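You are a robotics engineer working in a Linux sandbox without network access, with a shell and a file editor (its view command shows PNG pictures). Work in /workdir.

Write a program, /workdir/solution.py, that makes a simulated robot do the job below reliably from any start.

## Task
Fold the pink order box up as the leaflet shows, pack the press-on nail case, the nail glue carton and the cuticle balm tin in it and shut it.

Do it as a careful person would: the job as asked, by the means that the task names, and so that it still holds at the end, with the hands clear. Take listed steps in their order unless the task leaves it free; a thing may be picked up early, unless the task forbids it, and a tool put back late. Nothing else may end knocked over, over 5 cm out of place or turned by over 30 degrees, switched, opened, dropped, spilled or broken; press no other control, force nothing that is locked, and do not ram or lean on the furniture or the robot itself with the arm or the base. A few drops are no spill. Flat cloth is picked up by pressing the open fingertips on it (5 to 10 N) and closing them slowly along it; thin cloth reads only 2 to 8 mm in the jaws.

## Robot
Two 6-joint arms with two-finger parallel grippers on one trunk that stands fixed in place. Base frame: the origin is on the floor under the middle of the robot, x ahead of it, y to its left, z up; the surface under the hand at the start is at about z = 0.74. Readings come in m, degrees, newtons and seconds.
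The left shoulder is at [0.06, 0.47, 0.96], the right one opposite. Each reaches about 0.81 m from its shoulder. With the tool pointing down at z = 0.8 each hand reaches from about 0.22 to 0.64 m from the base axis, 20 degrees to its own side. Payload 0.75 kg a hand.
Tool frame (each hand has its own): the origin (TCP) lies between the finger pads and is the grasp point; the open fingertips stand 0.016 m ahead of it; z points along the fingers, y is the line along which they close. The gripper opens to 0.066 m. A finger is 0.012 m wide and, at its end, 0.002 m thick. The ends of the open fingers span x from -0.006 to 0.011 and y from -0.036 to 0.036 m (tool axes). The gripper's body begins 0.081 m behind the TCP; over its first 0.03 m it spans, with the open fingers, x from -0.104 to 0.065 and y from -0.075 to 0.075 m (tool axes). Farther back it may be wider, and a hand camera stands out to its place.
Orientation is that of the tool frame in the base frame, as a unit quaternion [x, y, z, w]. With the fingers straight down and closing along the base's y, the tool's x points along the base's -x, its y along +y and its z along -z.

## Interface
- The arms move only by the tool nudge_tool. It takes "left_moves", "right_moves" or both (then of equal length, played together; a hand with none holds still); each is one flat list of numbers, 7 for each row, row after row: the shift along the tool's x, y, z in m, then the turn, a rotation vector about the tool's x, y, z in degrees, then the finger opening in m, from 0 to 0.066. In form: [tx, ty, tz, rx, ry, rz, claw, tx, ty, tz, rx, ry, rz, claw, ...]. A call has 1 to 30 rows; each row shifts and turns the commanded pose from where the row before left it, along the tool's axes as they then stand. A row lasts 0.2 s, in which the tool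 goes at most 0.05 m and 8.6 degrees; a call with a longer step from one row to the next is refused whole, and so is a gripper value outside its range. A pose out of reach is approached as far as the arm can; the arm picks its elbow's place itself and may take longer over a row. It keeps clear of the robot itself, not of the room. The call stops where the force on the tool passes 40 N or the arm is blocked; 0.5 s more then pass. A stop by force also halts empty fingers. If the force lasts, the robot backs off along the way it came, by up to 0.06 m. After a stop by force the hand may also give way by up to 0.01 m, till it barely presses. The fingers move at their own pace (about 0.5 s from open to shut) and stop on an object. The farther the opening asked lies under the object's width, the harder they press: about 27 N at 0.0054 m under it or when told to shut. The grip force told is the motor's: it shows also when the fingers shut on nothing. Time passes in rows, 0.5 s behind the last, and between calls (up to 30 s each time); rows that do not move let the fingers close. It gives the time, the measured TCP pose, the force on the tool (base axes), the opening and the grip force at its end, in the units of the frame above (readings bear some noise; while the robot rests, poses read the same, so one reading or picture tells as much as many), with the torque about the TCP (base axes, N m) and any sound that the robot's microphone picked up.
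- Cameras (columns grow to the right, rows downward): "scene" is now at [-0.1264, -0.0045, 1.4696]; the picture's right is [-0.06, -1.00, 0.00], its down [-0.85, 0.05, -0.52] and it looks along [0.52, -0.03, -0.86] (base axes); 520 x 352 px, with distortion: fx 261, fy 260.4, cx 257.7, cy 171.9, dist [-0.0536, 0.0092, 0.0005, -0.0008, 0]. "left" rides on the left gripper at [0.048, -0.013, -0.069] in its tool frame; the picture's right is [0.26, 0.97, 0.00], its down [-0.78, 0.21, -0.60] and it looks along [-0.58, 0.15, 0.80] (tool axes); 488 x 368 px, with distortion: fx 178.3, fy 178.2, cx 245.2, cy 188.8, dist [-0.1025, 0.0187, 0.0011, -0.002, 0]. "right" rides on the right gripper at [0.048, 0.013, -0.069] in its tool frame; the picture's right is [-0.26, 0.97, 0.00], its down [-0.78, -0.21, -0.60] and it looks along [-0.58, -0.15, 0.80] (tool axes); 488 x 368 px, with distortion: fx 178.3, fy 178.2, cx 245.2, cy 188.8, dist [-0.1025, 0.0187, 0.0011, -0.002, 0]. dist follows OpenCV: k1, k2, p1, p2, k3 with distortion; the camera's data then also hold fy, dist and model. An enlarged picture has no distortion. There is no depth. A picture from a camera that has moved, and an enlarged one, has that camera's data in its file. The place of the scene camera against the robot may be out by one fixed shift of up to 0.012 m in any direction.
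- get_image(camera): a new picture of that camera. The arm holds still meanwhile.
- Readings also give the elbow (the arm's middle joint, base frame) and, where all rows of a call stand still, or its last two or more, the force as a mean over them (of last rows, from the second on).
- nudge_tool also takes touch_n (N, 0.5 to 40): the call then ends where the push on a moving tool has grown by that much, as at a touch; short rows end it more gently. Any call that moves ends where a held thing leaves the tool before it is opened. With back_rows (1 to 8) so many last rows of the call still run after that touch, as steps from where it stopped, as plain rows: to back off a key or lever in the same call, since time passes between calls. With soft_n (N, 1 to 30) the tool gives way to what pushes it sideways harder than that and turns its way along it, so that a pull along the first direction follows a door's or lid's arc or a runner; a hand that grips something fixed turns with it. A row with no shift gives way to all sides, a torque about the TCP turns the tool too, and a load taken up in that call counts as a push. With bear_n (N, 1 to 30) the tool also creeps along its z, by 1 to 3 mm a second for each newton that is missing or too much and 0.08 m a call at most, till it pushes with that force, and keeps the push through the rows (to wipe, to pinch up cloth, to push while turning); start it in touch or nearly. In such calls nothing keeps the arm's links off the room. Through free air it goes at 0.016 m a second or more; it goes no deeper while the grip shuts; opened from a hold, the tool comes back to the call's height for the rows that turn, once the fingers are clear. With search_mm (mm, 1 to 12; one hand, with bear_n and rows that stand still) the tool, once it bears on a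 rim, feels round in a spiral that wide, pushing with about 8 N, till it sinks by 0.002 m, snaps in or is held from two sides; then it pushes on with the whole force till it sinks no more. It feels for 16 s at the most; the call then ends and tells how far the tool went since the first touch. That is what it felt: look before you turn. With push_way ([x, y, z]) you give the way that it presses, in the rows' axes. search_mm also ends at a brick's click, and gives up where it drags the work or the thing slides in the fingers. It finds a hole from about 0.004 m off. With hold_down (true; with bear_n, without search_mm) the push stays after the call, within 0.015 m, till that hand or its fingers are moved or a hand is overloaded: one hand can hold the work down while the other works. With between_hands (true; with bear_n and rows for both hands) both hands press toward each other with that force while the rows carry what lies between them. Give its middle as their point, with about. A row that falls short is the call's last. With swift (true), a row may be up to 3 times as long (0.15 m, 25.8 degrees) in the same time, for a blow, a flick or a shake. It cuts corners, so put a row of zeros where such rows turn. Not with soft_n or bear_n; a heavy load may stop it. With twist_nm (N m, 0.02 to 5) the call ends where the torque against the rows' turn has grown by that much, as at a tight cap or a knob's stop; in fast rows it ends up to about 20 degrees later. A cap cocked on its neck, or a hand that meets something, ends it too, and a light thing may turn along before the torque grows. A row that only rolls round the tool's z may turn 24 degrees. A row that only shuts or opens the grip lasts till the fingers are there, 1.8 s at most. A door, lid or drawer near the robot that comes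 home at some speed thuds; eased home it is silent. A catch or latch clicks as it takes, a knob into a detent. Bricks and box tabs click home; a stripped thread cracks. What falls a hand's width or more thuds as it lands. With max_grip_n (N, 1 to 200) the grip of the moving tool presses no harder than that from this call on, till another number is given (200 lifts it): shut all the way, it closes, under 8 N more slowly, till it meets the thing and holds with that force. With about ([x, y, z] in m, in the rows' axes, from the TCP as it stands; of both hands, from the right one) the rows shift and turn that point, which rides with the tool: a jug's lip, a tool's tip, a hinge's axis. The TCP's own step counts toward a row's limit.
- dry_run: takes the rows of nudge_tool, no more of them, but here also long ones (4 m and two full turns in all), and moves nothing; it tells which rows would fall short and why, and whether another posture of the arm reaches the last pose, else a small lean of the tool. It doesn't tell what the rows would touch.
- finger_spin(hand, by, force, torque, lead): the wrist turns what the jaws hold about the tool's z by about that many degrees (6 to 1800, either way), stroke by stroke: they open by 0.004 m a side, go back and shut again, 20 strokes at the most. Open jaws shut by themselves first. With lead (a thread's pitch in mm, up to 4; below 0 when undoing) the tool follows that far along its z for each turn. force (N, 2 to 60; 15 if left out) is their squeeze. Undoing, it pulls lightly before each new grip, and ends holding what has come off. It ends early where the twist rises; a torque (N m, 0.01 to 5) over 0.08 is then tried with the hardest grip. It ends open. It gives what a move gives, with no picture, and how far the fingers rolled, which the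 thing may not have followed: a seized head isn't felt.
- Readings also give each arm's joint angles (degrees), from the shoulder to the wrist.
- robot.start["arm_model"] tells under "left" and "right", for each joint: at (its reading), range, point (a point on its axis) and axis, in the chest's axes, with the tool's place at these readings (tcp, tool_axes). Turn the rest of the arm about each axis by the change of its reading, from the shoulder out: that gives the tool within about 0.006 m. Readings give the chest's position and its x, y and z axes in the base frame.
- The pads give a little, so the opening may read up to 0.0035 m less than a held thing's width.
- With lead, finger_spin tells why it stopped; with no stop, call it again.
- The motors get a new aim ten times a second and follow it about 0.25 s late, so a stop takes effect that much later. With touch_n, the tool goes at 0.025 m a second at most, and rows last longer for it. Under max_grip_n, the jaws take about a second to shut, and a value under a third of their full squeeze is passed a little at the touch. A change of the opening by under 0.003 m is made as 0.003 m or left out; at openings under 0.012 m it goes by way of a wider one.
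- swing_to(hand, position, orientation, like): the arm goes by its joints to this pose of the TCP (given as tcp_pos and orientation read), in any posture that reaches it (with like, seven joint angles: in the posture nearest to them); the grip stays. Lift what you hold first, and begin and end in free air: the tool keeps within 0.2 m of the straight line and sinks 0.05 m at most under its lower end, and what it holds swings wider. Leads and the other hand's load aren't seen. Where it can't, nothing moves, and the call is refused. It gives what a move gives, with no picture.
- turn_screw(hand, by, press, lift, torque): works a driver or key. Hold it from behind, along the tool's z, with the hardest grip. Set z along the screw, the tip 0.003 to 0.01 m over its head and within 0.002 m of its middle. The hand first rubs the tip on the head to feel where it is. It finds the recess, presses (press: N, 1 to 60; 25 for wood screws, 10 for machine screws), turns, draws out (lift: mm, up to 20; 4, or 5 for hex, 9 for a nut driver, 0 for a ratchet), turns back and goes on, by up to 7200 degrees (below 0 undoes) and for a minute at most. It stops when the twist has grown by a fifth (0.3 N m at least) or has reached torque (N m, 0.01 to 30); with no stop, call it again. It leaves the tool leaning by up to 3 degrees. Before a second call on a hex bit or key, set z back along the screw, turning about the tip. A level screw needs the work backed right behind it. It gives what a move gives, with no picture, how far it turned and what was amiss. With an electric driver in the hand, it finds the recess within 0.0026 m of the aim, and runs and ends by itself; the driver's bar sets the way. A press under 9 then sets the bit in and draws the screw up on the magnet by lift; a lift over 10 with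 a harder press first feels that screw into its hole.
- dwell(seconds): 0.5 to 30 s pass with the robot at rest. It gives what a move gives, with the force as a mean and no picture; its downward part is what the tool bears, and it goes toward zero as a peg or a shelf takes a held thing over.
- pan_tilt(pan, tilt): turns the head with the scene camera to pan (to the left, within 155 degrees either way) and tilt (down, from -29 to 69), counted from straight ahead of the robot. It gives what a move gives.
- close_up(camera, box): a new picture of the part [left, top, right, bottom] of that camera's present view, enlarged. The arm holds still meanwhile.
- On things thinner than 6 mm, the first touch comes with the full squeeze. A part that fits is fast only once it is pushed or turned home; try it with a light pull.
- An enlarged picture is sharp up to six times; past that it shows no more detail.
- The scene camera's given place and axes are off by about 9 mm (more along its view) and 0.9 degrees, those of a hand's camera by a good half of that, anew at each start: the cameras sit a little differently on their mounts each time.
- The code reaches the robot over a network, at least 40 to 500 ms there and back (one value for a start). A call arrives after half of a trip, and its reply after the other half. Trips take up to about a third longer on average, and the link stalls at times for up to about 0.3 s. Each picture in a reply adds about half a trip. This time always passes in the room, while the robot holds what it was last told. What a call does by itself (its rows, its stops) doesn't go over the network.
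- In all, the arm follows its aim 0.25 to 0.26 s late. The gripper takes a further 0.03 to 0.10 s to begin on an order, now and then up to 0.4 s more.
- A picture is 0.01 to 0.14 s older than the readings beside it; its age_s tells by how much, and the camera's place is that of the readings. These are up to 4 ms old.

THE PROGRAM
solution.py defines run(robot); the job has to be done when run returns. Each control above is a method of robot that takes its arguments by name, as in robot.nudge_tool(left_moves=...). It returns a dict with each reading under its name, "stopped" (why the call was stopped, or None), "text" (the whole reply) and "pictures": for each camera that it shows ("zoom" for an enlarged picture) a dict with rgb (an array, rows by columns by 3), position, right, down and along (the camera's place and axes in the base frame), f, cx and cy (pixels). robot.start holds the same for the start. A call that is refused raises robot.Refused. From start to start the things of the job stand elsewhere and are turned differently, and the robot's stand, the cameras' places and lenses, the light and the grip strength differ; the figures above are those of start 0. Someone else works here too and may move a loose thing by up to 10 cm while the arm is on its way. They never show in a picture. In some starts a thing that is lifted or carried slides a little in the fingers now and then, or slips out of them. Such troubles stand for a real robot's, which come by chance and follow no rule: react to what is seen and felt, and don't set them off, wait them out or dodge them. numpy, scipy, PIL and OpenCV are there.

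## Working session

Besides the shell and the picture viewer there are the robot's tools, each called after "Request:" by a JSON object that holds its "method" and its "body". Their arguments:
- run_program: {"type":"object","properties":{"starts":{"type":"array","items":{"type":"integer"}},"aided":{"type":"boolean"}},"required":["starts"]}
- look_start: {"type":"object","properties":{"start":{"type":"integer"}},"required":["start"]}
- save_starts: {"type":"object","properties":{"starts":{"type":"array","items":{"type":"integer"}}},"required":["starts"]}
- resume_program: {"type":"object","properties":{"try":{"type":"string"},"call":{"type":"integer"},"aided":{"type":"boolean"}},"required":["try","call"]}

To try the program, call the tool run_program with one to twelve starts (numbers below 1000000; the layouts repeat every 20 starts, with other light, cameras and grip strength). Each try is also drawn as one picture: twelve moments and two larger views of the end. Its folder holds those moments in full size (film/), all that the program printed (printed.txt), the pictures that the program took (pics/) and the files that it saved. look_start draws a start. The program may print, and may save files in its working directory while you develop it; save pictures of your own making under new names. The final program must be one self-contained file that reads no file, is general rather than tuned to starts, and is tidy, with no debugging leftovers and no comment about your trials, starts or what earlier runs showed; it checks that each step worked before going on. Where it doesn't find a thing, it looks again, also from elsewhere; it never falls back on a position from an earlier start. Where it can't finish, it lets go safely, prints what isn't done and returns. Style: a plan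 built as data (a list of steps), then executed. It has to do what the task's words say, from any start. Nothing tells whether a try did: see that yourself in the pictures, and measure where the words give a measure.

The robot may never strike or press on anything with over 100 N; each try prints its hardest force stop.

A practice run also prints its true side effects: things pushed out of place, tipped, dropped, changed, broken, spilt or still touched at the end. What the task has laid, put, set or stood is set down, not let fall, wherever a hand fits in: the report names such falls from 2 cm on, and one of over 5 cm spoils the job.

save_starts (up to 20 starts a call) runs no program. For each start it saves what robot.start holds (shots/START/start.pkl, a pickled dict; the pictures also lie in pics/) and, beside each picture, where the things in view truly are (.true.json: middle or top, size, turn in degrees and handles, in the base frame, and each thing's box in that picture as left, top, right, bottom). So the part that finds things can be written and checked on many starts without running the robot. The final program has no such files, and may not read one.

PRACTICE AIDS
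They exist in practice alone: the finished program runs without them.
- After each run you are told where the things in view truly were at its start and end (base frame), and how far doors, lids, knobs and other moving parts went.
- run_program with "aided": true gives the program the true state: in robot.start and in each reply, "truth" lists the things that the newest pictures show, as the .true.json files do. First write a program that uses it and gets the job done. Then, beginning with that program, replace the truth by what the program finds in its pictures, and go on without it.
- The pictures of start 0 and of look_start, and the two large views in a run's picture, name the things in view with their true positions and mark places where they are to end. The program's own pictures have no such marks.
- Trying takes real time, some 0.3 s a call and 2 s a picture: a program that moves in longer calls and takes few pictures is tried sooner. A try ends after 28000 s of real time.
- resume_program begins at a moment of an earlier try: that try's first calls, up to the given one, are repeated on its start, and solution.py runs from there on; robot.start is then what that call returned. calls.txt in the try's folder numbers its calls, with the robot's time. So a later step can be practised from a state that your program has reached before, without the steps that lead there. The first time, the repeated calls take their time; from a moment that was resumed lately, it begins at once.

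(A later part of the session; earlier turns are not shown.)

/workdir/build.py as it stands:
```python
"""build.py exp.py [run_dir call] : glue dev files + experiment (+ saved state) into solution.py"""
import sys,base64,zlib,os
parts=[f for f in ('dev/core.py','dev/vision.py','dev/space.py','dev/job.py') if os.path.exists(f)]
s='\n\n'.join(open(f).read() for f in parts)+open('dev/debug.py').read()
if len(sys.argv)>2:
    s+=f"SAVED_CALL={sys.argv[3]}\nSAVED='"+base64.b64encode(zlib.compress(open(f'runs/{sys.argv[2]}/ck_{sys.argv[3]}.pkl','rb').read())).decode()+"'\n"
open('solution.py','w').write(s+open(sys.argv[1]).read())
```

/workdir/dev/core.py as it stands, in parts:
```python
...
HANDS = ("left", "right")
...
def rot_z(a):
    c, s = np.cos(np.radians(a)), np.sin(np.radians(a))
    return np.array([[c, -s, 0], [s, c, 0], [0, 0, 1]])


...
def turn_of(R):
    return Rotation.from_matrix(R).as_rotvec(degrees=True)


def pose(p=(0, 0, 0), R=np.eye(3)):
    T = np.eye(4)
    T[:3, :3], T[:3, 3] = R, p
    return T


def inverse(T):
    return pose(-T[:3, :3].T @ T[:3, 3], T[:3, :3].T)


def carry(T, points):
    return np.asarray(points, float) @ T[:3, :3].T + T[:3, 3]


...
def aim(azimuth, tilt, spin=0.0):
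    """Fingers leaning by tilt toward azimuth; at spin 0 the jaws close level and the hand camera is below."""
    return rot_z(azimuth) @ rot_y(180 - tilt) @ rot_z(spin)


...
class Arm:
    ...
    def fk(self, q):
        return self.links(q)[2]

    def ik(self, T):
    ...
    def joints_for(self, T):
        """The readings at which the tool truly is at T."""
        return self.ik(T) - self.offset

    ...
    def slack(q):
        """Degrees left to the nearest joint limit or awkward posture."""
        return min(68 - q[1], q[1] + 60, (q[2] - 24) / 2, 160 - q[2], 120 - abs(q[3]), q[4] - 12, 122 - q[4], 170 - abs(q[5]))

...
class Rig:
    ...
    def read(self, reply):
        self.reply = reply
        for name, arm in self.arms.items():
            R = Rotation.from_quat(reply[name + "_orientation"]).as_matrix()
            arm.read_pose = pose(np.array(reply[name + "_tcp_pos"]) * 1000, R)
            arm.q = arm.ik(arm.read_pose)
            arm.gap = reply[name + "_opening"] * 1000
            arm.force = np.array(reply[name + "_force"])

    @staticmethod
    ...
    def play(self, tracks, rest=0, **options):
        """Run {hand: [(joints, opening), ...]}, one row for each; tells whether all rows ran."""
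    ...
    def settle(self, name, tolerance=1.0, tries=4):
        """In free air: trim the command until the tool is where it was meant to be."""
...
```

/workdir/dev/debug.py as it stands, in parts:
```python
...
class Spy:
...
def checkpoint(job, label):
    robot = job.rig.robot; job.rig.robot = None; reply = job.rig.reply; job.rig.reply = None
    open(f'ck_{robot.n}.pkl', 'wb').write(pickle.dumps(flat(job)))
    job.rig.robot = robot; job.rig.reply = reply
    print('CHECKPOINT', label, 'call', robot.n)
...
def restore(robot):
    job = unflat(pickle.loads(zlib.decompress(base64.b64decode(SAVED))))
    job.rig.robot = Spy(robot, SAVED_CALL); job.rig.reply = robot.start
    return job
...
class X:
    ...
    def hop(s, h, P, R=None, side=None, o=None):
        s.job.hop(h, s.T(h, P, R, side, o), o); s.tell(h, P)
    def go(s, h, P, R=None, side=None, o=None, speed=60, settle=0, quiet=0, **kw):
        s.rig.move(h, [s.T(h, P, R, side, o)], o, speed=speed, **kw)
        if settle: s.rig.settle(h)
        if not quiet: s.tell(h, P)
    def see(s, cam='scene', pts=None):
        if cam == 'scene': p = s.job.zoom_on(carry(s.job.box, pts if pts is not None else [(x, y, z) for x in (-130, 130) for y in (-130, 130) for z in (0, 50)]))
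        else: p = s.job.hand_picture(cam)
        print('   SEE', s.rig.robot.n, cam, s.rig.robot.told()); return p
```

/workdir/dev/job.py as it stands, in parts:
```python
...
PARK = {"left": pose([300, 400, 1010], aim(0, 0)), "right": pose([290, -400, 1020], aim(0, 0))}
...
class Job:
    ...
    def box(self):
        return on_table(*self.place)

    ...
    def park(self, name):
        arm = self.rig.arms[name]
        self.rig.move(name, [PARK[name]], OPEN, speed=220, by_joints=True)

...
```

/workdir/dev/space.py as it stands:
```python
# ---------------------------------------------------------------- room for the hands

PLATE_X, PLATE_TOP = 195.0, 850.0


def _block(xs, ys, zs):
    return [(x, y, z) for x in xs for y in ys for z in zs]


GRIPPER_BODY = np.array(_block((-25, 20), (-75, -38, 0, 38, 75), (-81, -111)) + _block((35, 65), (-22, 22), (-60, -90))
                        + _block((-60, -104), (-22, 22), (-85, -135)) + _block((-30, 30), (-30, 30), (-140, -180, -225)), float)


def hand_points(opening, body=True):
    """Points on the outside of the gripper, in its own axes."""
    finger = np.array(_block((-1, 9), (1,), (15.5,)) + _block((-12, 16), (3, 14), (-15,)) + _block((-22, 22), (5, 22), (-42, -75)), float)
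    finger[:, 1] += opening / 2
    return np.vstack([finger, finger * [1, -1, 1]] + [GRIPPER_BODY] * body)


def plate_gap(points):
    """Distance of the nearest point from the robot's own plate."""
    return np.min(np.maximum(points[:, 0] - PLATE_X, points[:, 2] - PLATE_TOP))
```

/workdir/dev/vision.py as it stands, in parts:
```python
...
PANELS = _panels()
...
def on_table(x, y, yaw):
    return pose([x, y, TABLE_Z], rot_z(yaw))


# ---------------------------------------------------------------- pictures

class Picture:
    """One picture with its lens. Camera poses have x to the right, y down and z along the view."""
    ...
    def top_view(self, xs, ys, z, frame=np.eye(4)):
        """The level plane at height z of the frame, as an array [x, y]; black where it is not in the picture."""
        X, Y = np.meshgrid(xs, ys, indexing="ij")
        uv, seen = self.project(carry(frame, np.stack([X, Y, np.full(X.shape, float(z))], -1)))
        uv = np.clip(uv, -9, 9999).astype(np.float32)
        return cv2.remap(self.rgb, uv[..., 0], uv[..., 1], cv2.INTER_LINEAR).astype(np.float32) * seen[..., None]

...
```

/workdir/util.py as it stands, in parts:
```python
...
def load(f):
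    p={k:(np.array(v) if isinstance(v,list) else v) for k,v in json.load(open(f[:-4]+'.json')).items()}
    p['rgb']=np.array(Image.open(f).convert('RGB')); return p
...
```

Request:
{"method": "resume_program", "body": {"try": "012_start5", "call": 64, "aided": true}}

```text
start 5: the program ran to its end; ended at 183 s after 25 calls; force stops 0; side effects: none; picture: runs/014_start5/film.png
truly, at the start (base frame, m): pink order box middle [0.327, -0.139, 0.741], turned -146.0 degrees; press-on nail case middle [0.509, -0.004, 0.756], turned -132.0 degrees; pink order box inside top [0.328, -0.14, 0.743], turned -146.0 degrees; nail glue carton middle [0.45, 0.05, 0.756], turned -132.0 degrees; cuticle balm tin middle [0.394, 0.1, 0.756], turned -132.0 degrees; pink order box left front ear middle [0.362, -0.003, 0.741], turned to -0.0 degrees (shut 90.0, open 0.0); order board middle [0.45, 0.05, 0.744], turned -132.0 degrees; pink order box back wall middle [0.378, -0.214, 0.741], turned to -0.0 degrees (shut 90.0, open 0.0); pink order box right side middle [0.24, -0.198, 0.741], turned to -0.0 degrees (shut 90.0, open 0.0); pink order box front wall middle [0.276, -0.064, 0.741], turned to -0.0 degrees (shut 90.0, open 0.0); pink order box inner wall middle [0.246, -0.02, 0.741], turned to 0.0 degrees (shut 90.0, open 0.0); pink order box left side middle [0.414, -0.08, 0.741], turned to -0.0 degrees (shut 90.0, open 0.0); pink order box wall top middle [0.261, -0.042, 0.741], turned to -0.0 degrees (shut 90.0, open 0.0); pink order box right back ear middle [0.29, -0.272, 0.741], turned to 0.0 degrees (shut 90.0, open 0.0); pink order box right front ear middle [0.188, -0.121, 0.741], turned to -0.0 degrees (shut 90.0, open 0.0); pink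 order box left back ear middle [0.464, -0.154, 0.741], turned to 0.0 degrees (shut 90.0, open 0.0)
truly, at the end (base frame, m): pink order box middle [0.325, -0.142, 0.742], turned -145.0 degrees; press-on nail case middle [0.509, -0.004, 0.756], turned -132.0 degrees; pink order box inside top [0.326, -0.143, 0.743], turned -145.0 degrees; nail glue carton middle [0.45, 0.05, 0.756], turned -132.0 degrees; cuticle balm tin middle [0.394, 0.1, 0.756], turned -132.0 degrees; pink order box left side middle [0.411, -0.082, 0.742], turned to 0.3 degrees (shut 90.0, open 0.0); pink order box left back ear middle [0.462, -0.156, 0.742], turned to 0.0 degrees (shut 90.0, open 0.0); pink order box left front ear middle [0.359, -0.006, 0.742], turned to -0.0 degrees (shut 90.0, open 0.0); pink order box back wall middle [0.376, -0.216, 0.742], turned to -0.0 degrees (shut 90.0, open 0.0); pink order box front wall middle [0.273, -0.067, 0.742], turned to 0.0 degrees (shut 90.0, open 0.0); pink order box wall top middle [0.258, -0.045, 0.742], turned to 0.0 degrees (shut 90.0, open 0.0); order board middle [0.45, 0.05, 0.744], turned -132.0 degrees; pink order box inner wall middle [0.243, -0.023, 0.742], turned to 0.0 degrees (shut 90.0, open 0.0); pink order box left lid wing middle [0.503, -0.235, 0.742], turned to 0.0 degrees (shut 90.0, open 0.0); pink order box right side middle [0.238, -0.201, 0.742], turned to 0.0 degrees (shut 90.0, open 0.0); pink order box lid middle [0.424, -0.286, 0.742], turned to 0.0 degrees (shut 90.0, open 0.0)
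truly, parts that move: pink order box left front ear turns from 90 (shut) to 0 (open) degrees: -0 at the start, -0 to -0 on the way, -0 at the end; pink order box back wall turns from 90 (shut) to 0 (open) degrees: -0 at the start, -0 to -0 on the way, -0 at the end; pink order box right side turns from 90 (shut) to 0 (open) degrees: -0 at the start, -0 to -0 on the way, 0 at the end; pink order box front wall turns from 90 (shut) to 0 (open) degrees: -0 at the start, -0 to -0 on the way, 0 at the end; pink order box inner wall turns from 90 (shut) to 0 (open) degrees: 0 at the start, 0 to 0 on the way, 0 at the end; pink order box left side turns from 90 (shut) to 0 (open) degrees: -0 at the start, -0 to 4 on the way, 0.3 at the end; pink order box wall top turns from 90 (shut) to 0 (open) degrees: -0 at the start, -0 to -0 on the way, 0 at the end; pink order box right back ear turns from 90 (shut) to 0 (open) degrees: 0 at the start, 0 to 0 on the way, 0 at the end
r  is [-71.9  -1.6   3.8] rot [-0.5  0.   0.1] F [ 0.9 -0.5  8.9] gap 59.1
   SEE 66 right box [0.329, -0.137, 0.741] -146.0 tilt 0
r  is [-75.   -1.7   3.4] rot [-0.5  0.3  0.1] F [13.3  4.  14.4] gap 55.2
   SEE 68 right box [0.328, -0.138, 0.741] -146.0 tilt 0; left side 0.9
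r  is [-75.1  -1.7   3.6] rot [-0.3  0.4  0.1] F [-5.5 -1.2  9.8] gap 55.2
   SEE 70 right box [0.328, -0.137, 0.741] -146.0 tilt 0; left side 4.0
r  is [-80.9  -2.1   3.9] rot [-0.1  0.7  0.2] F [ 2.8 -0.5  2.1] gap 43.5
   SEE 72 right box [0.332, -0.134, 0.741] -146.0 tilt 0
r  is [-82.2  -1.9   3.7] rot [-0.1  0.4  0.1] F [-4.  -1.1  7.1] gap 40.7
   SEE 74 right box [0.332, -0.134, 0.741] -146.0 tilt 0
r  is [-82.3  -1.8   3.6] rot [0.  0.5 0.2] F [-3.3 -0.9  6. ] gap 40.7
   SEE 76 right box [0.332, -0.134, 0.741] -146.0 tilt 0
r  is [-82.3  -1.5   3.9] rot [-0.3  0.5  0. ] F [-5.7 -1.9  4.5] gap 40.3
   SEE 78 right box [0.332, -0.134, 0.741] -146.0 tilt 0
r  is [-82.5  -1.7   4.1] rot [-0.1  0.9  0. ] F [-5.4 -2.9  2.7] gap 40.0
   SEE 80 right box [0.332, -0.134, 0.741] -146.0 tilt 0
   SEE 81 scene box [0.332, -0.134, 0.741] -146.0 tilt 0
CHECKPOINT rolled call 81
   SEE 83 right box [0.332, -0.135, 0.741] -146.0 tilt 0
   SEE 85 right box [0.327, -0.139, 0.741] -146.0 tilt 0
r [-66   0  40] is [-62.4   0.2  38.2] rot [ 0.1 -0.9 -0. ] F [-1.9 -0.7 -5.5] gap 66.0
   SEE 87 right box [0.325, -0.142, 0.742] -145.0 tilt 0
   SEE 89 right box [0.325, -0.142, 0.742] -145.0 tilt 0
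```

```bash
cd /workdir
cat > tops.py <<'EOF'
import sys,pickle,json
exec(open('dev/core.py').read()); exec(open('dev/vision.py').read())
ims=[]
for s in map(int,sys.argv[1:]):
    d=pickle.load(open(f'shots/{s}/start.pkl','rb')); p=Picture(d['pictures']['scene'])
    k=2.5; xs=np.arange(850,-50,-k); ys=np.arange(500,-750,-k)
    v=p.top_view(xs,ys,743).astype(np.uint8).copy()
    P=lambda x,y:(int((500-y)/k),int((850-x)/k))
    for sy,c in ((470,(0,0,255)),(-470,(255,0,0))):
        for r in (597,700): cv2.circle(v,P(60,sy),int(r/k),c,1)
    cv2.line(v,P(190,500),P(190,-750),(255,255,0),1)
    t=json.load(open(f'shots/{s}/pics/000_scene.true.json'))
    for o in t:
        if o['name']=='pink order box':
            B=on_table(o['centre'][0]*1000,o['centre'][1]*1000,o['yaw'])
            for pn in PANELS.values():
                c=carry(B,[(x,y,0) for x,y in pn[3]]); cv2.polylines(v,[np.array([P(*q[:2]) for q in c])],True,(160,0,160),1)
            cv2.putText(v,f"{s} {o['centre'][:2]} {o['yaw']}",(3,14),0,0.45,(255,255,0),1)
    ims.append(v)
while len(ims)%3: ims.append(ims[0]*0)
cv2.imwrite('v/a.png',np.vstack([np.hstack(ims[i:i+3]) for i in range(0,len(ims),3)])[...,::-1])
EOF
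python3 tops.py 0 1 2 3 4 5 6 7 8
python3 - <<'EOF'
import json,numpy as np
for s in range(20):
    t={o['name']:o for o in json.load(open(f'/workdir/shots/{s}/pics/000_scene.true.json'))}
    b=t.get('pink order box'); o=t.get('order board')
    print(s,b and (b['centre'][:2],b['yaw']),o and (o['centre'][:2],o['yaw']))
EOF
```

```text
Traceback (most recent call last):
  File "/workdir/tops.py", line 14, in <module>
    if o['name']=='pink order box':
       ~^^^^^^^^
TypeError: string indices must be integers, not 'str'
Traceback (most recent call last):
  File "<stdin>", line 3, in <module>
TypeError: string indices must be integers, not 'str'
```

View /workdir/v/a.png

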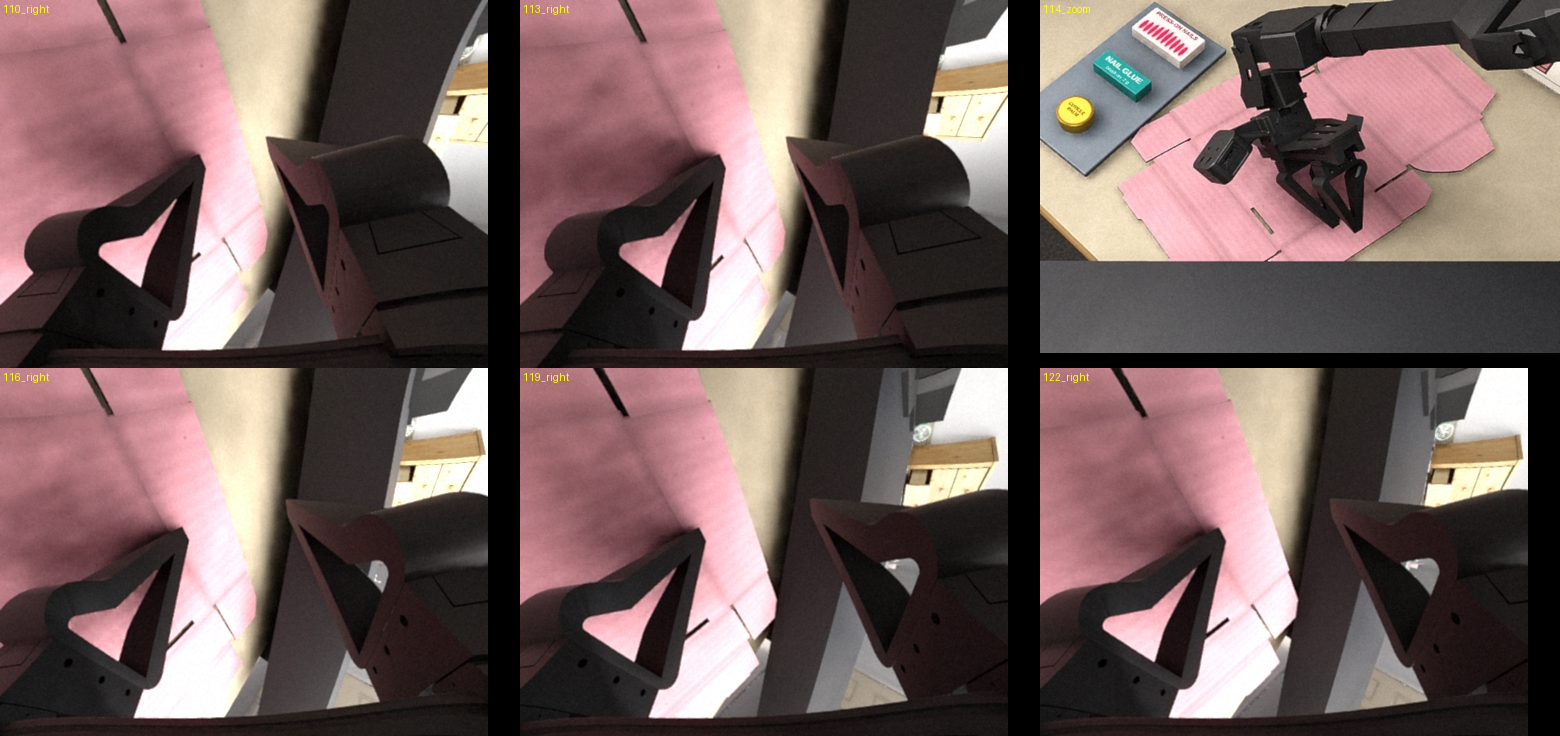

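```bash
cd /workdir && sed -i "s/true.json'))/true.json'))['things']/" tops.py && python3 tops.py 0 1 2 3 4 5 6 7 8
python3 - <<'EOF'
import json,numpy as np
for s in range(20):
    t={o['name']:o for o in json.load(open(f'/workdir/shots/{s}/pics/000_scene.true.json'))['things']}
    b=t.get('pink order box'); o=t.get('order board')
    print(s,b and (b['centre'][:2],b['yaw']),o and (o['centre'][:2],o['yaw']))
EOF
```

```text
0 ([0.342, -0.198], -127.0) ([0.513, -0.003], -140.0)
1 ([0.309, -0.133], -152.0) ([0.459, 0.056], -134.0)
2 ([0.328, -0.141], -164.0) None
3 ([0.327, -0.123], -140.0) None
4 ([0.331, -0.143], -154.0) None
5 ([0.327, -0.139], -146.0) ([0.45, 0.05], -132.0)
6 ([0.316, -0.151], -138.0) None
7 ([0.302, -0.144], -128.0) None
8 ([0.333, -0.131], -126.0) ([0.496, 0.032], -145.0)
9 ([0.31, -0.149], -139.0) ([0.443, 0.056], -141.0)
10 ([0.293, -0.144], -120.0) ([0.449, 0.042], -140.0)
11 ([0.386, -0.123], -130.0) ([0.54, 0.032], -141.0)
12 ([0.305, -0.146], -146.0) None
13 ([0.325, -0.153], -168.0) ([0.458, 0.062], -143.0)
14 ([0.326, -0.141], -127.0) None
15 ([0.325, -0.121], -137.0) ([0.476, 0.026], -131.0)
16 ([0.344, -0.135], -140.0) None
17 ([0.309, -0.151], -125.0) None
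18 ([0.308, -0.204], -133.0) None
19 ([0.359, 0.096], -107.0) ([0.373, 0.308], -89.0)
```

View /workdir/v/a.png

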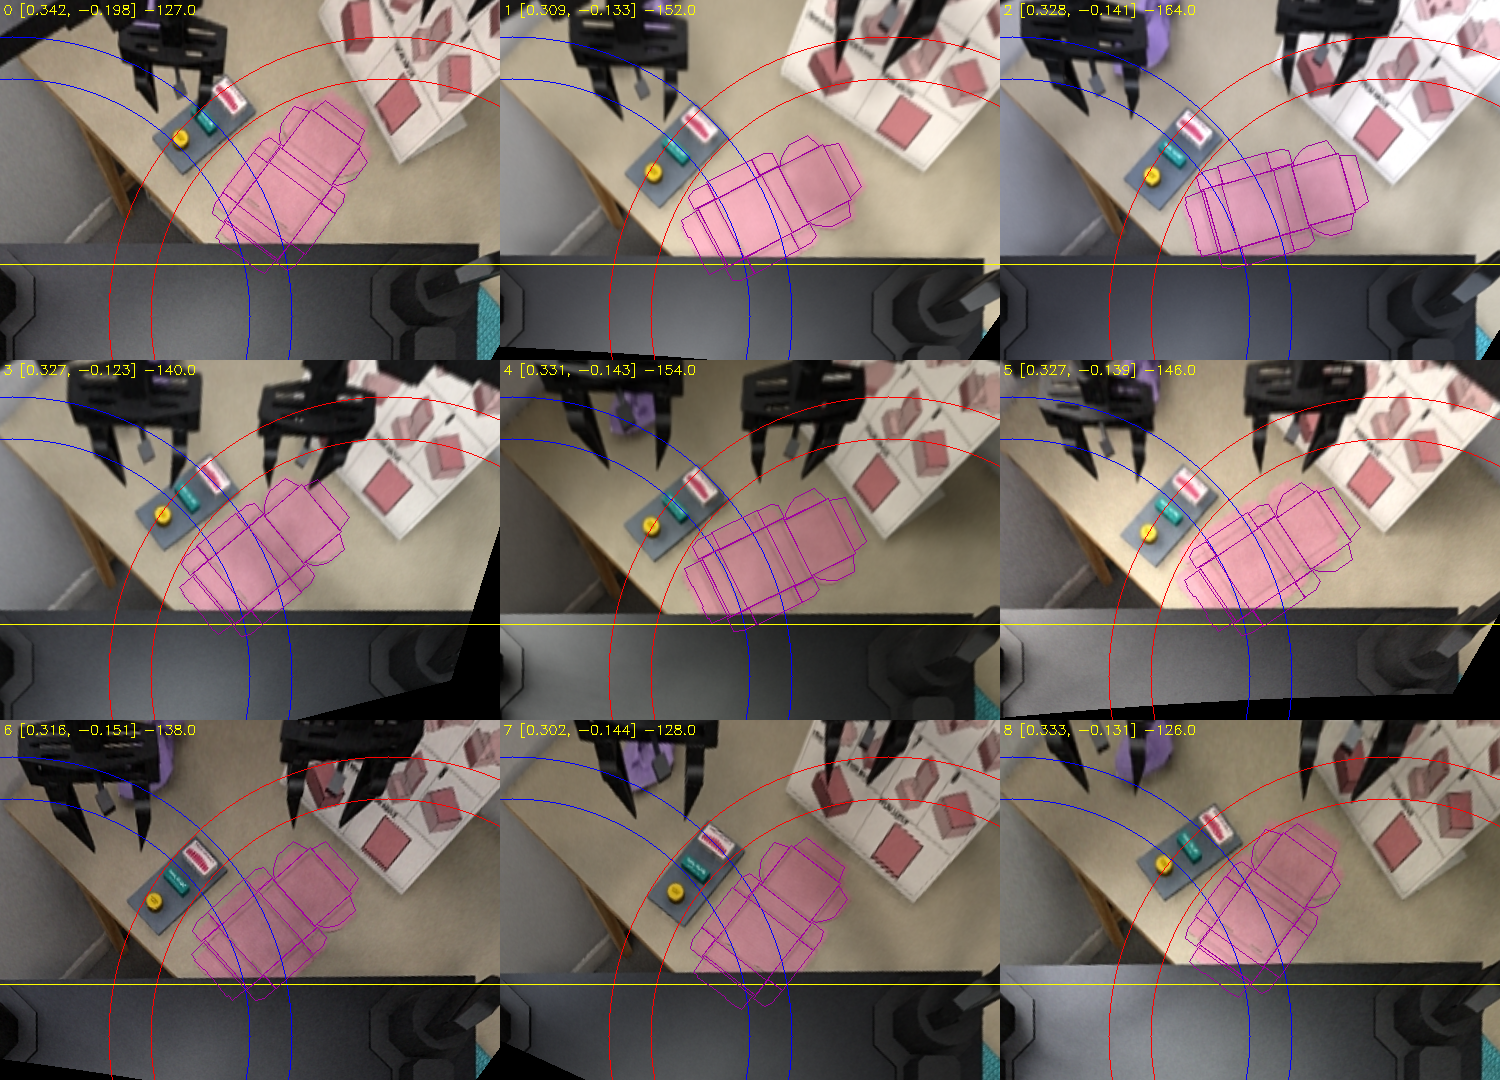

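```bash
cd /workdir && cat > e.py <<'EOF'
def run(robot):
    job=restore(robot); x=X(job); a=job.rig.arms['right']; h='right'
    x.hop('left',[0,-35,40],aim(80,30,0),0,60); job.rig.settle('left')
    x.go('left',[0,-35,12],settle=1)
    x.go('left',[0,-35,-2],speed=15,rest=1)
    R=[aim(-90,15,s) for s in (90,-90)]
    sl=[a.slack(a.joints_for(job.box@pose([0,280,20],r))) for r in R]; print(sl); R=R[int(np.argmax(sl))]
    x.hop(h,[0,284,40],R,'low',40); job.rig.settle(h)
    x.go(h,[0,284,8],settle=1)
    for z in (4,1,-1): x.go(h,[0,284,z],speed=15,rest=1)
    for y in (278,274,270): x.go(h,[0,y,0],speed=15,rest=1)
    x.see(h)
    checkpoint(job,'at flap')
    for t in (2,5,10,15,20,25,30,35,40):
        x.go(h,[0,66.6+203*np.cos(np.radians(t)),1+203*np.sin(np.radians(t))],speed=40); x.see(h)
    x.see(pts=[(a,b,c) for a in (-130,130) for b in (-160,280) for c in (0,100)])
    checkpoint(job,'lifted')
    x.go(h,[0,290,150],speed=40); x.see(h); job.rig.robot.dwell(seconds=10); x.see(h)
EOF
python3 build.py e.py 007_start5 50
```

```text
(no output)
```

Request:
{"method": "resume_program", "body": {"try": "007_start5", "call": 50, "aided": true}}

```text
start 5: the program ran to its end; ended at 184 s after 48 calls; force stops 0; side effects: order box is still touched; picture: runs/015_start5/film.png
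truly, at the start (base frame, m): pink order box middle [0.327, -0.139, 0.741], turned -146.0 degrees; press-on nail case middle [0.509, -0.004, 0.756], turned -132.0 degrees; pink order box inside top [0.328, -0.14, 0.743], turned -146.0 degrees; nail glue carton middle [0.45, 0.05, 0.756], turned -132.0 degrees; cuticle balm tin middle [0.394, 0.1, 0.756], turned -132.0 degrees; pink order box left front ear middle [0.362, -0.003, 0.741], turned to -0.0 degrees (shut 90.0, open 0.0); order board middle [0.45, 0.05, 0.744], turned -132.0 degrees; pink order box back wall middle [0.378, -0.214, 0.741], turned to -0.0 degrees (shut 90.0, open 0.0); pink order box right side middle [0.24, -0.198, 0.741], turned to -0.0 degrees (shut 90.0, open 0.0); pink order box front wall middle [0.276, -0.064, 0.741], turned to -0.0 degrees (shut 90.0, open 0.0); pink order box inner wall middle [0.246, -0.02, 0.741], turned to 0.0 degrees (shut 90.0, open 0.0); pink order box left side middle [0.414, -0.08, 0.741], turned to -0.0 degrees (shut 90.0, open 0.0); pink order box wall top middle [0.261, -0.042, 0.741], turned to -0.0 degrees (shut 90.0, open 0.0); pink order box right back ear middle [0.29, -0.272, 0.741], turned to 0.0 degrees (shut 90.0, open 0.0); pink order box right front ear middle [0.188, -0.121, 0.741], turned to -0.0 degrees (shut 90.0, open 0.0); pink order box left back ear middle [0.464, -0.154, 0.741], turned to 0.0 degrees (shut 90.0, open 0.0)
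truly, at the end (base frame, m): pink order box middle [0.327, -0.144, 0.741], turned -147.0 degrees; press-on nail case middle [0.509, -0.004, 0.756], turned -132.0 degrees; pink order box inside top [0.328, -0.145, 0.743], turned -147.0 degrees; nail glue carton middle [0.45, 0.05, 0.756], turned -132.0 degrees; cuticle balm tin middle [0.394, 0.1, 0.756], turned -132.0 degrees; pink order box front wall middle [0.278, -0.068, 0.742], turned to 0.0 degrees (shut 90.0, open 0.0); pink order box wall top middle [0.263, -0.045, 0.742], turned to -0.0 degrees (shut 90.0, open 0.0); pink order box inner wall middle [0.249, -0.023, 0.742], turned to -0.0 degrees (shut 90.0, open 0.0); pink order box right side middle [0.239, -0.201, 0.742], turned to 0.0 degrees (shut 90.0, open 0.0); pink order box left side middle [0.415, -0.086, 0.742], turned to 0.0 degrees (shut 90.0, open 0.0); pink order box left front ear middle [0.365, -0.009, 0.742], turned to 0.0 degrees (shut 90.0, open 0.0); pink order box back wall middle [0.376, -0.219, 0.741], turned to -0.0 degrees (shut 90.0, open 0.0); pink order box right back ear middle [0.288, -0.276, 0.742], turned to 0.0 degrees (shut 90.0, open 0.0); pink order box left back ear middle [0.464, -0.162, 0.742], turned to 0.0 degrees (shut 90.0, open 0.0); pink order box lid flap middle [0.466, -0.358, 0.742], turned to 1.0 degrees (shut 90.0, open 0.0); order box leaflet middle [0.627, -0.419, 0.873], turned -135.0 degrees
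truly, parts that move: pink order box left front ear turns from 90 (shut) to 0 (open) degrees: -0 at the start, -0 to -0 on the way, 0 at the end; pink order box back wall turns from 90 (shut) to 0 (open) degrees: -0 at the start, -0 to 7.3 on the way, -0 at the end; pink order box right side turns from 90 (shut) to 0 (open) degrees: -0 at the start, -0 to -0 on the way, 0 at the end; pink order box front wall turns from 90 (shut) to 0 (open) degrees: -0 at the start, -0 to -0 on the way, 0 at the end; pink order box inner wall turns from 90 (shut) to 0 (open) degrees: 0 at the start, 0 to 0 on the way, -0 at the end; pink order box left side turns from 90 (shut) to 0 (open) degrees: -0 at the start, -0 to -0 on the way, 0 at the end; pink order box wall top turns from 90 (shut) to 0 (open) degrees: -0 at the start, -0 to -0 on the way, -0 at the end; pink order box right back ear turns from 90 (shut) to 0 (open) degrees: 0 at the start, 0 to 0 on the way, 0 at the end
F [-6.   1.8 -2.2] gap 40.0
r [  0 284   4] is [ -1.8 282.5   4.3] rot [0.1 0.3 0.4] F [-0.5 -0.6  6.7] gap 40.0
r [  0 284   1] is [ -1.6 282.2   2.5] rot [0.1 0.4 0.3] F [-0.8 -0.9  6.8] gap 40.0
r [  0 284  -1] is [ -1.2 282.6   0.8] rot [0.1 0.2 0.5] F [ 1.8 -1.9  9.5] gap 40.0
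r [  0 278   0] is [ -1.  282.5   1.1] rot [ 0.3  0.7 -0.3] F [-10.    4.9  -1.9] gap 40.3
r [  0 274   0] is [ -0.6 282.2   1.3] rot [ 0.4  0.8 -0.5] F [-9.2  5.8 -1.5] gap 40.3
r [  0 270   0] is [  0.  281.9   1.3] rot [ 0.6  0.8 -0.7] F [-8.9  7.7 -1.8] gap 40.7
   SEE 75 right box [0.328, -0.143, 0.741] -146.0 tilt 0
CHECKPOINT at flap call 75
r [  0.  269.5   8.1] is [  3.8 281.1   7.1] rot [ 0.6  0.2 -0.5] F [-7.6  7.  -5.4] gap 40.5
   SEE 77 right box [0.327, -0.143, 0.741] -147.0 tilt 0; lid 1.0; back wall 0.9
r [  0.  268.8  18.7] is [  4.3 280.5  17.3] rot [ 0.6  0.1 -0.6] F [-6.9  6.4 -5.7] gap 40.7
   SEE 79 right box [0.327, -0.143, 0.741] -147.0 tilt 0; lid 2.6; back wall 2.4
r [  0.  266.5  36.3] is [  5.1 278.5  34.3] rot [ 0.5 -0.2 -0.5] F [-3.4  4.7 -5.6] gap 40.7
   SEE 81 right box [0.327, -0.143, 0.741] -147.0 tilt 0; lid 5.4; back wall 4.8
r [  0.  262.7  53.5] is [  5.7 274.7  51.5] rot [ 0.4 -0.4 -0.6] F [-2.   4.6 -3.7] gap 40.7
   SEE 83 right box [0.327, -0.143, 0.741] -147.0 tilt 0; lid flap 1.3; lid 8.3; back wall 7.3
r [  0.  257.4  70.4] is [  1.  258.8  69.2] rot [ 0.2 -0.   0.4] F [-5.1  0.8 -3.6] gap 40.0
   SEE 85 right box [0.327, -0.143, 0.741] -147.0 tilt 0; lid flap 1.0
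r [  0.  250.6  86.8] is [  1.6 253.   85.5] rot [ 0.2 -0.2 -0.1] F [-3.8  1.8 -3.3] gap 40.0
   SEE 87 right box [0.327, -0.143, 0.741] -147.0 tilt 0; lid flap 1.0
r [  0.  242.4 102.5] is [  0.2 245.5 101.7] rot [ 0.4  0.1 -0.1] F [-3.6  1.3 -4.8] gap 40.0
   SEE 89 right box [0.327, -0.143, 0.741] -147.0 tilt 0; lid flap 1.0
r [  0.  232.9 117.4] is [  0.7 235.7 116. ] rot [ 0.4 -0.  -0.1] F [-2.1  1.  -5.6] gap 40.0
   SEE 91 right box [0.327, -0.143, 0.741] -147.0 tilt 0; lid flap 1.0
r [  0.  222.1 131.5] is [  1.2 224.5 130.4] rot [ 0.5 -0.2 -0. ] F [-1.4  0.7 -5.5] gap 40.0
   SEE 93 right box [0.327, -0.143, 0.741] -147.0 tilt 0; lid flap 1.0
   SEE 94 scene box [0.327, -0.143, 0.741] -147.0 tilt 0; lid flap 1.0
CHECKPOINT lifted call 94
r [  0 290 150] is [  2.5 291.  147.7] rot [ 0.1 -0.2 -0.1] F [ 8.1 -4.  -0.7] gap 40.0
   SEE 96 right box [0.327, -0.143, 0.741] -147.0 tilt 0; lid flap 1.0
   SEE 98 right box [0.327, -0.144, 0.741] -147.0 tilt 0; lid flap 1.0
```

```bash
cd /workdir
cut -c1-170 runs/008_start19/printed.txt | head -60; grep -n "def run" -A25 runs/008_start19/solution.py | cut -c1-200
```

```text
l [-45   0  60] is [-48.6  -3.9  52.8] rot [-0.7  0.4  0.3] F [-1.8 -8.1  1.1] gap 65.9
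l [-45   0  12] is [-45.2   1.   12. ] rot [0.  0.1 0.2] F [-0.7 -0.9 -5.3] gap 65.9
l [-45   0  -3] is [-42.1   3.9   4.8] rot [ 0.2 -0.7  1. ] F [-4.2 -7.6 13.9] gap 65.9
r [150   0  60] is [155.3   0.7  52.7] rot [-0.2 -0.9 -0.2] F [ 5.5 -1.4  3.7] gap 65.9
r [142   0  10] is [141.8   0.2   9.9] rot [0.2 0.1 0.3] F [-6.   1.8 -7. ] gap 65.9
r [142   0  -2] is [140.4   1.5   2. ] rot [ 0.1  0.4 -0.3] F [ 8.4 -1.4  9.3] gap 65.9
CHECKPOINT ready call 63
   SEE 64 right box [0.362, 0.092, 0.741] -106.0 tilt 0
   SEE 65 scene box [0.362, 0.092, 0.741] -106.0 tilt 0
r [132   0  -2] is [132.    3.8   2. ] rot [ 0.   0.5 -0.8] F [18.  -3.2 16.2] gap 65.9
   SEE 67 scene box [0.362, 0.092, 0.741] -106.0 tilt 0
r [126   0  -2] is [126.6   7.9   2. ] rot [ 0.4  0.3 -0.8] F [15.8 -0.8 11.3] gap 65.9
   SEE 69 scene box [0.366, 0.096, 0.741] -105.0 tilt 0
r [120   0  -2] is [122.9   9.9   1.9] rot [ 0.2 -0.  -1. ] F [24.3 -3.  19.2] gap 65.9
   SEE 71 scene box [0.368, 0.099, 0.741] -105.0 tilt 0
r [114   0  -2] is [118.7  12.9   1.9] rot [ 0.3  0.  -1.1] F [26.6 -2.7 20.3] gap 65.9
   SEE 73 scene box [0.37, 0.103, 0.741] -104.0 tilt 0
   SEE 74 right box [0.37, 0.103, 0.741] -104.0 tilt 0
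l  is [-49.3   8.7   4.7] rot [ 0.4 -0.5  1.6] F [-7.9 -5.3 14.1] gap 65.9
r [114   0   5] is [118.   9.   2.] rot [ 0.4 -0.5 -0.8] F [-3.6  2.7 -5.6] gap 65.9
   SEE 76 scene box [0.371, 0.104, 0.741] -104.0 tilt 0
r [110   0  15] is [117.8   7.    5.4] rot [ 0.  -1.1 -0.4] F [ 6.1  0.5 -5.1] gap 65.9
   SEE 78 scene box [0.371, 0.104, 0.741] -104.0 tilt 0; right side 3.9
r [100   0  25] is [99.  -1.6 24.4] rot [-0.2  0.1  0.3] F [ 0.2 -0.2 -4.9] gap 65.9
   SEE 80 scene box [0.373, 0.105, 0.741] -102.0 tilt 0
r [85  0 30] is [84.7  0.3 31.9] rot [-0.1  0.3  0.3] F [ 4.3 -2.5  3.9] gap 65.9
   SEE 82 scene box [0.373, 0.105, 0.741] -102.0 tilt 0
   SEE 83 right box [0.373, 0.105, 0.741] -102.0 tilt 0
l  is [-49.7  10.1   4.9] rot [ 0.5 -0.5  2. ] F [-5.3 -3.9 12.5] gap 65.9
CHECKPOINT up call 83
711:def run(robot):
712-    job=restore(robot); x=X(job)
713-    x.hop('left',[-45,0,60],aim(0,35),0,66)
714-    x.go('left',[-45,0,12],settle=1)
715-    x.go('left',[-45,0,-3],speed=20)
716-    x.hop('right',[150,0,60],aim(180,40,90),'low',66)
717-    x.go('right',[142,0,10],settle=1)
718-    x.go('right',[142,0,-2],speed=20)
719-    checkpoint(job,'ready')
720-    x.see('right'); x.see()
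721-    for X_ in (132,126,120,114):
722-        x.go('right',[X_,0,-2],speed=20); x.see()
723-    x.see('right'); x.tell('left')
724-    for X_,z in ((114,5),(110,15),(100,25),(85,30)):
725-        x.go('right',[X_,0,z],speed=20); x.see()
726-    x.see('right'); x.tell('left')
727-    checkpoint(job,'up')
```

```bash
cd /workdir && python3 - <<'EOF'
import re
s=open('dev/core.py').read()
s=s.replace('''            arm.force = np.array(reply[name + "_force"])''','''            arm.force = np.array(reply[name + "_force"])
            arm.moment = np.array(reply[name + "_moment"])''')
open('dev/core.py','w').write(s)
s=open('dev/debug.py').read()
s+='''
def jac(a, q):
    T = a.fk(q); J = []
    for e in np.eye(6):
        D = a.fk(q + 0.01 * e); J.append(np.r_[(D[:3, 3] - T[:3, 3]) / 1000, np.radians(turn_of(D[:3, :3] @ T[:3, :3].T))] / np.radians(0.01))
    return np.array(J).T
def torques(a): return jac(a, a.q).T @ np.r_[a.force, a.moment]
'''
open('dev/debug.py','w').write(s)
EOF
cat > e.py <<'EOF'
def run(robot):
    job=restore(robot); x=X(job); a=job.rig.arms['right']; h='right'
    job.place=job.place+[1,-4,0]
    x.side['left']=0
    x.go('left',[0,-39,-8],speed=15,rest=1)
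    x.side[h]=-1 if (inverse(job.box)@a.target)[2,1]>0 else 1
    for t,r in ((0,185),(2,185),(6,185),(10,185),(13,185),(15,186),(17,187),(19,188),(21,189),(23,190),(26,191),(30,192),(35,193),(40,194)):
        x.go(h,[0,66.6+r*np.cos(np.radians(t)),1+r*np.sin(np.radians(t))],speed=30,rest=1); print('     tau',torques(a),'dq',a.ik(a.told)-a.q); x.see(h)
    x.see(pts=[(a,b,c) for a in (-130,130) for b in (-160,280) for c in (0,100)])
    checkpoint(job,'lifted')
    x.go(h,[0,290,150],speed=40); x.see(h); job.rig.robot.dwell(seconds=10); x.see(h)
EOF
python3 build.py e.py 015_start5 75
```

```text
(no output)
```

Request:
{"method": "resume_program", "body": {"try": "015_start5", "call": 75, "aided": true}}

```text
start 5: the program ran to its end; ended at 195 s after 34 calls; force stops 0; side effects: order box is still touched; picture: runs/016_start5/film.png
truly, at the start (base frame, m): pink order box middle [0.327, -0.139, 0.741], turned -146.0 degrees; press-on nail case middle [0.509, -0.004, 0.756], turned -132.0 degrees; pink order box inside top [0.328, -0.14, 0.743], turned -146.0 degrees; nail glue carton middle [0.45, 0.05, 0.756], turned -132.0 degrees; cuticle balm tin middle [0.394, 0.1, 0.756], turned -132.0 degrees; pink order box left front ear middle [0.362, -0.003, 0.741], turned to -0.0 degrees (shut 90.0, open 0.0); order board middle [0.45, 0.05, 0.744], turned -132.0 degrees; pink order box back wall middle [0.378, -0.214, 0.741], turned to -0.0 degrees (shut 90.0, open 0.0); pink order box right side middle [0.24, -0.198, 0.741], turned to -0.0 degrees (shut 90.0, open 0.0); pink order box front wall middle [0.276, -0.064, 0.741], turned to -0.0 degrees (shut 90.0, open 0.0); pink order box inner wall middle [0.246, -0.02, 0.741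], turned to 0.0 degrees (shut 90.0, open 0.0); pink order box left side middle [0.414, -0.08, 0.741], turned to -0.0 degrees (shut 90.0, open 0.0); pink order box wall top middle [0.261, -0.042, 0.741], turned to -0.0 degrees (shut 90.0, open 0.0); pink order box right back ear middle [0.29, -0.272, 0.741], turned to 0.0 degrees (shut 90.0, open 0.0); pink order box right front ear middle [0.188, -0.121, 0.741], turned to -0.0 degrees (shut 90.0, open 0.0); pink order box left back ear middle [0.464, -0.154, 0.741], turned to 0.0 degrees (shut 90.0, open 0.0)
truly, at the end (base frame, m): pink order box middle [0.326, -0.143, 0.741], turned -147.0 degrees; press-on nail case middle [0.509, -0.004, 0.756], turned -132.0 degrees; pink order box inside top [0.327, -0.145, 0.743], turned -147.0 degrees; nail glue carton middle [0.45, 0.05, 0.756], turned -132.0 degrees; cuticle balm tin middle [0.394, 0.1, 0.756], turned -132.0 degrees; pink order box front wall middle [0.277, -0.068, 0.742], turned to 0.1 degrees (shut 90.0, open 0.0); pink order box wall top middle [0.262, -0.045, 0.742], turned to -0.0 degrees (shut 90.0, open 0.0); pink order box inner wall middle [0.248, -0.023, 0.742], turned to -0.0 degrees (shut 90.0, open 0.0); pink order box right side middle [0.238, -0.201, 0.742], turned to 0.0 degrees (shut 90.0, open 0.0); pink order box left side middle [0.414, -0.086, 0.742], turned to 0.0 degrees (shut 90.0, open 0.0); pink order box left front ear middle [0.364, -0.009, 0.742], turned to 0.1 degrees (shut 90.0, open 0.0); pink order box back wall middle [0.376, -0.219, 0.741], turned to -0.0 degrees (shut 90.0, open 0.0); pink order box lid flap middle [0.465, -0.357, 0.76], turned to 1.0 degrees (shut 90.0, open 0.0); pink order box right back ear middle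 [0.287, -0.276, 0.742], turned to 0.0 degrees (shut 90.0, open 0.0); pink order box left back ear middle [0.463, -0.161, 0.742], turned to 0.0 degrees (shut 90.0, open 0.0); order box leaflet middle [0.627, -0.419, 0.873], turned -135.0 degrees
truly, parts that move: pink order box left front ear turns from 90 (shut) to 0 (open) degrees: -0 at the start, -0 to 0.1 on the way, 0.1 at the end; pink order box back wall turns from 90 (shut) to 0 (open) degrees: -0 at the start, -0 to 11.4 on the way, -0 at the end; pink order box right side turns from 90 (shut) to 0 (open) degrees: -0 at the start, -0 to -0 on the way, 0 at the end; pink order box front wall turns from 90 (shut) to 0 (open) degrees: -0 at the start, -0 to 0.1 on the way, 0.1 at the end; pink order box inner wall turns from 90 (shut) to 0 (open) degrees: 0 at the start, 0 to 0 on the way, -0 at the end; pink order box left side turns from 90 (shut) to 0 (open) degrees: -0 at the start, -0 to -0 on the way, 0 at the end; pink order box wall top turns from 90 (shut) to 0 (open) degrees: -0 at the start, -0 to -0 on the way, -0 at the end; pink order box right back ear turns from 90 (shut) to 0 (open) degrees: 0 at the start, 0 to 0 on the way, 0 at the end
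1.  0. -2.] F [ 3.   5.9 -4.5] gap 40.9
     tau [-2.88  1.68  0.9  -1.22 -0.47  0.04] dq [ 2.62 -1.61 -0.62  0.81  0.41  0.22]
   SEE 90 right box [0.326, -0.143, 0.741] -147.0 tilt 0; lid flap 2.0; lid 10.2; back wall 6.8
r [  0.  244.4  62.2] is [  5.8 266.1  61.9] rot [ 1.  -0.1 -1.9] F [ 1.9  5.2 -3.3] gap 40.9
     tau [-2.42  1.07  0.38 -1.05 -0.56  0.02] dq [ 2.46 -1.71 -0.43  0.84  0.22  0.05]
   SEE 92 right box [0.326, -0.143, 0.741] -147.0 tilt 0; lid flap 2.5; lid 11.3; back wall 7.7
r [  0.  243.   68.7] is [  5.4 263.8  68.8] rot [ 0.9  0.1 -1.8] F [ 2.8  6.  -2.9] gap 40.9
     tau [-2.81  1.03  0.56 -1.2  -0.4   0.  ] dq [ 2.38 -1.6  -0.53  0.68  0.29  0.21]
   SEE 94 right box [0.326, -0.143, 0.741] -147.0 tilt 0; lid flap 2.9; lid 12.5; back wall 8.8
r [  0.  241.5  75.2] is [  5.  261.3  75.7] rot [ 0.9  0.1 -1.6] F [ 2.3  5.6 -3.4] gap 40.7
     tau [-2.61  1.14  0.52 -1.11 -0.5   0.02] dq [ 2.26 -1.57 -0.51  0.68  0.23  0.36]
   SEE 96 right box [0.326, -0.143, 0.741] -147.0 tilt 0; lid flap 3.2; lid 13.5; back wall 9.9
r [  0.  238.3  84.7] is [  4.9 257.2  84.8] rot [ 0.9  0.1 -1.6] F [ 1.7  5.  -2.8] gap 40.7
     tau [-2.34  0.88  0.3  -0.99 -0.52  0.06] dq [ 2.15 -1.56 -0.61  0.66  0.31  0.21]
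   SEE 98 right box [0.326, -0.143, 0.741] -147.0 tilt 0; lid flap 3.7; lid 15.1; back wall 11.4
r [  0.  232.9  97. ] is [  4.3 250.4  97.3] rot [ 1.  -0.2 -1.4] F [ 0.4  5.5 -3.4] gap 40.7
     tau [-2.36  1.01  0.03 -1.   -0.74  0.03] dq [ 1.87 -1.69 -0.36  0.86 -0.02  0.06]
   SEE 100 right box [0.326, -0.143, 0.741] -147.0 tilt 0; lid flap 3.7; lid 20.1; back wall 11.4
r [  0.  224.7 111.7] is [  3.8 240.  111.7] rot [ 1.  -0.2 -1.2] F [ 1.4  4.4 -2.9] gap 40.7
     tau [-2.04  0.97  0.45 -0.91 -0.42  0.08] dq [ 1.56 -1.64 -0.49  0.86  0.05 -0.05]
   SEE 102 right box [0.326, -0.143, 0.741] -147.0 tilt 0; lid flap 3.7; lid 27.2; back wall 10.8
r [  0.  215.2 125.7] is [  0.8 219.8 126.3] rot [ 0.5  0.  -0.1] F [-5.5  1.7 -2. ] gap 40.0
     tau [-0.25  0.59 -1.23 -0.08 -0.99  0.02] dq [ 0.35 -1.57 -0.56  0.21  0.05  0.25]
   SEE 104 right box [0.326, -0.143, 0.741] -147.0 tilt 0; lid flap 1.0; lid 7.2
   SEE 105 scene box [0.326, -0.143, 0.741] -147.0 tilt 0; lid flap 1.0; lid 7.2
CHECKPOINT lifted call 105
r [  0 290 150] is [  1.7 291.3 147.8] rot [ 0.1 -0.2  0. ] F [ 8.3 -3.6 -1. ] gap 40.0
   SEE 107 right box [0.326, -0.143, 0.741] -147.0 tilt 0; lid flap 1.0
   SEE 109 right box [0.326, -0.143, 0.741] -147.0 tilt 0; lid flap 1.0
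```

```bash
cd /workdir
cat > e.py <<'EOF'
def run(robot):
    robot=Spy(robot); job=Job(robot); rig=job.rig; rng=np.random.default_rng(1); log=[]
    global JOINT_LAG
    JOINT_LAG=JOINT_LAG*0
    for h in HANDS:
        job.park(h); robot.swing_to(hand=h, position=list(PARK[h][:3, 3] / 1000), orientation=[0, 1, 0, 0])
        a=rig.arms[h]; a.sag*=0; a.told,a.goal,a.lead=PARK[h],a.ik(PARK[h]),np.zeros(6)
    def note(kind):
        log.append((kind,{h:(a.ik(a.told),a.q.copy(),torques(a),np.array(rig.reply[h+'_joint angles'])) for h,a in rig.arms.items()}))
    for k in range(14):
        tr={}
        for h,s in (('left',1),('right',-1)):
            a=rig.arms[h]
            while 1:
                r=rng.uniform(330,700); az=rng.uniform(-15,20)
                T=pose([60+r*np.cos(np.radians(az)),s*(470-r*np.sin(np.radians(az))),rng.uniform(1040,1080) if h=='right' else rng.uniform(850,900)],aim(rng.uniform(-180,180),rng.uniform(0,45))@rot_z(rng.uniform(-180,180)))
                q=a.ik(T)
                if a.slack(q)>6 and abs(q[5])<120 and abs(q[3])<70: break
            n=int(np.max(np.abs(q-a.goal)/[2,2,3,4,4,5]))+3
            tr[h]=[(a.goal+(q-a.goal)*t/n,66) for t in range(1,n+1)]
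        ok=rig.play(tr,rest=2); note('big' if ok else 'bad')
        if k<3: rig.read(robot.dwell(seconds=3)); note('dwell')
        for size in (2.5,2.5,0.5,0.5):
            d={h:rng.choice([-1,1],6)*size for h in HANDS}
            ok=rig.play({h:[(a.goal+d[h]*t/3,66) for t in (1,2,3)] for h,a in rig.arms.items()},rest=1); note(size if ok else 'bad')
    pickle.dump(log,open('log.pkl','wb'))
EOF
python3 build.py e.py
```

```text
(no output)
```

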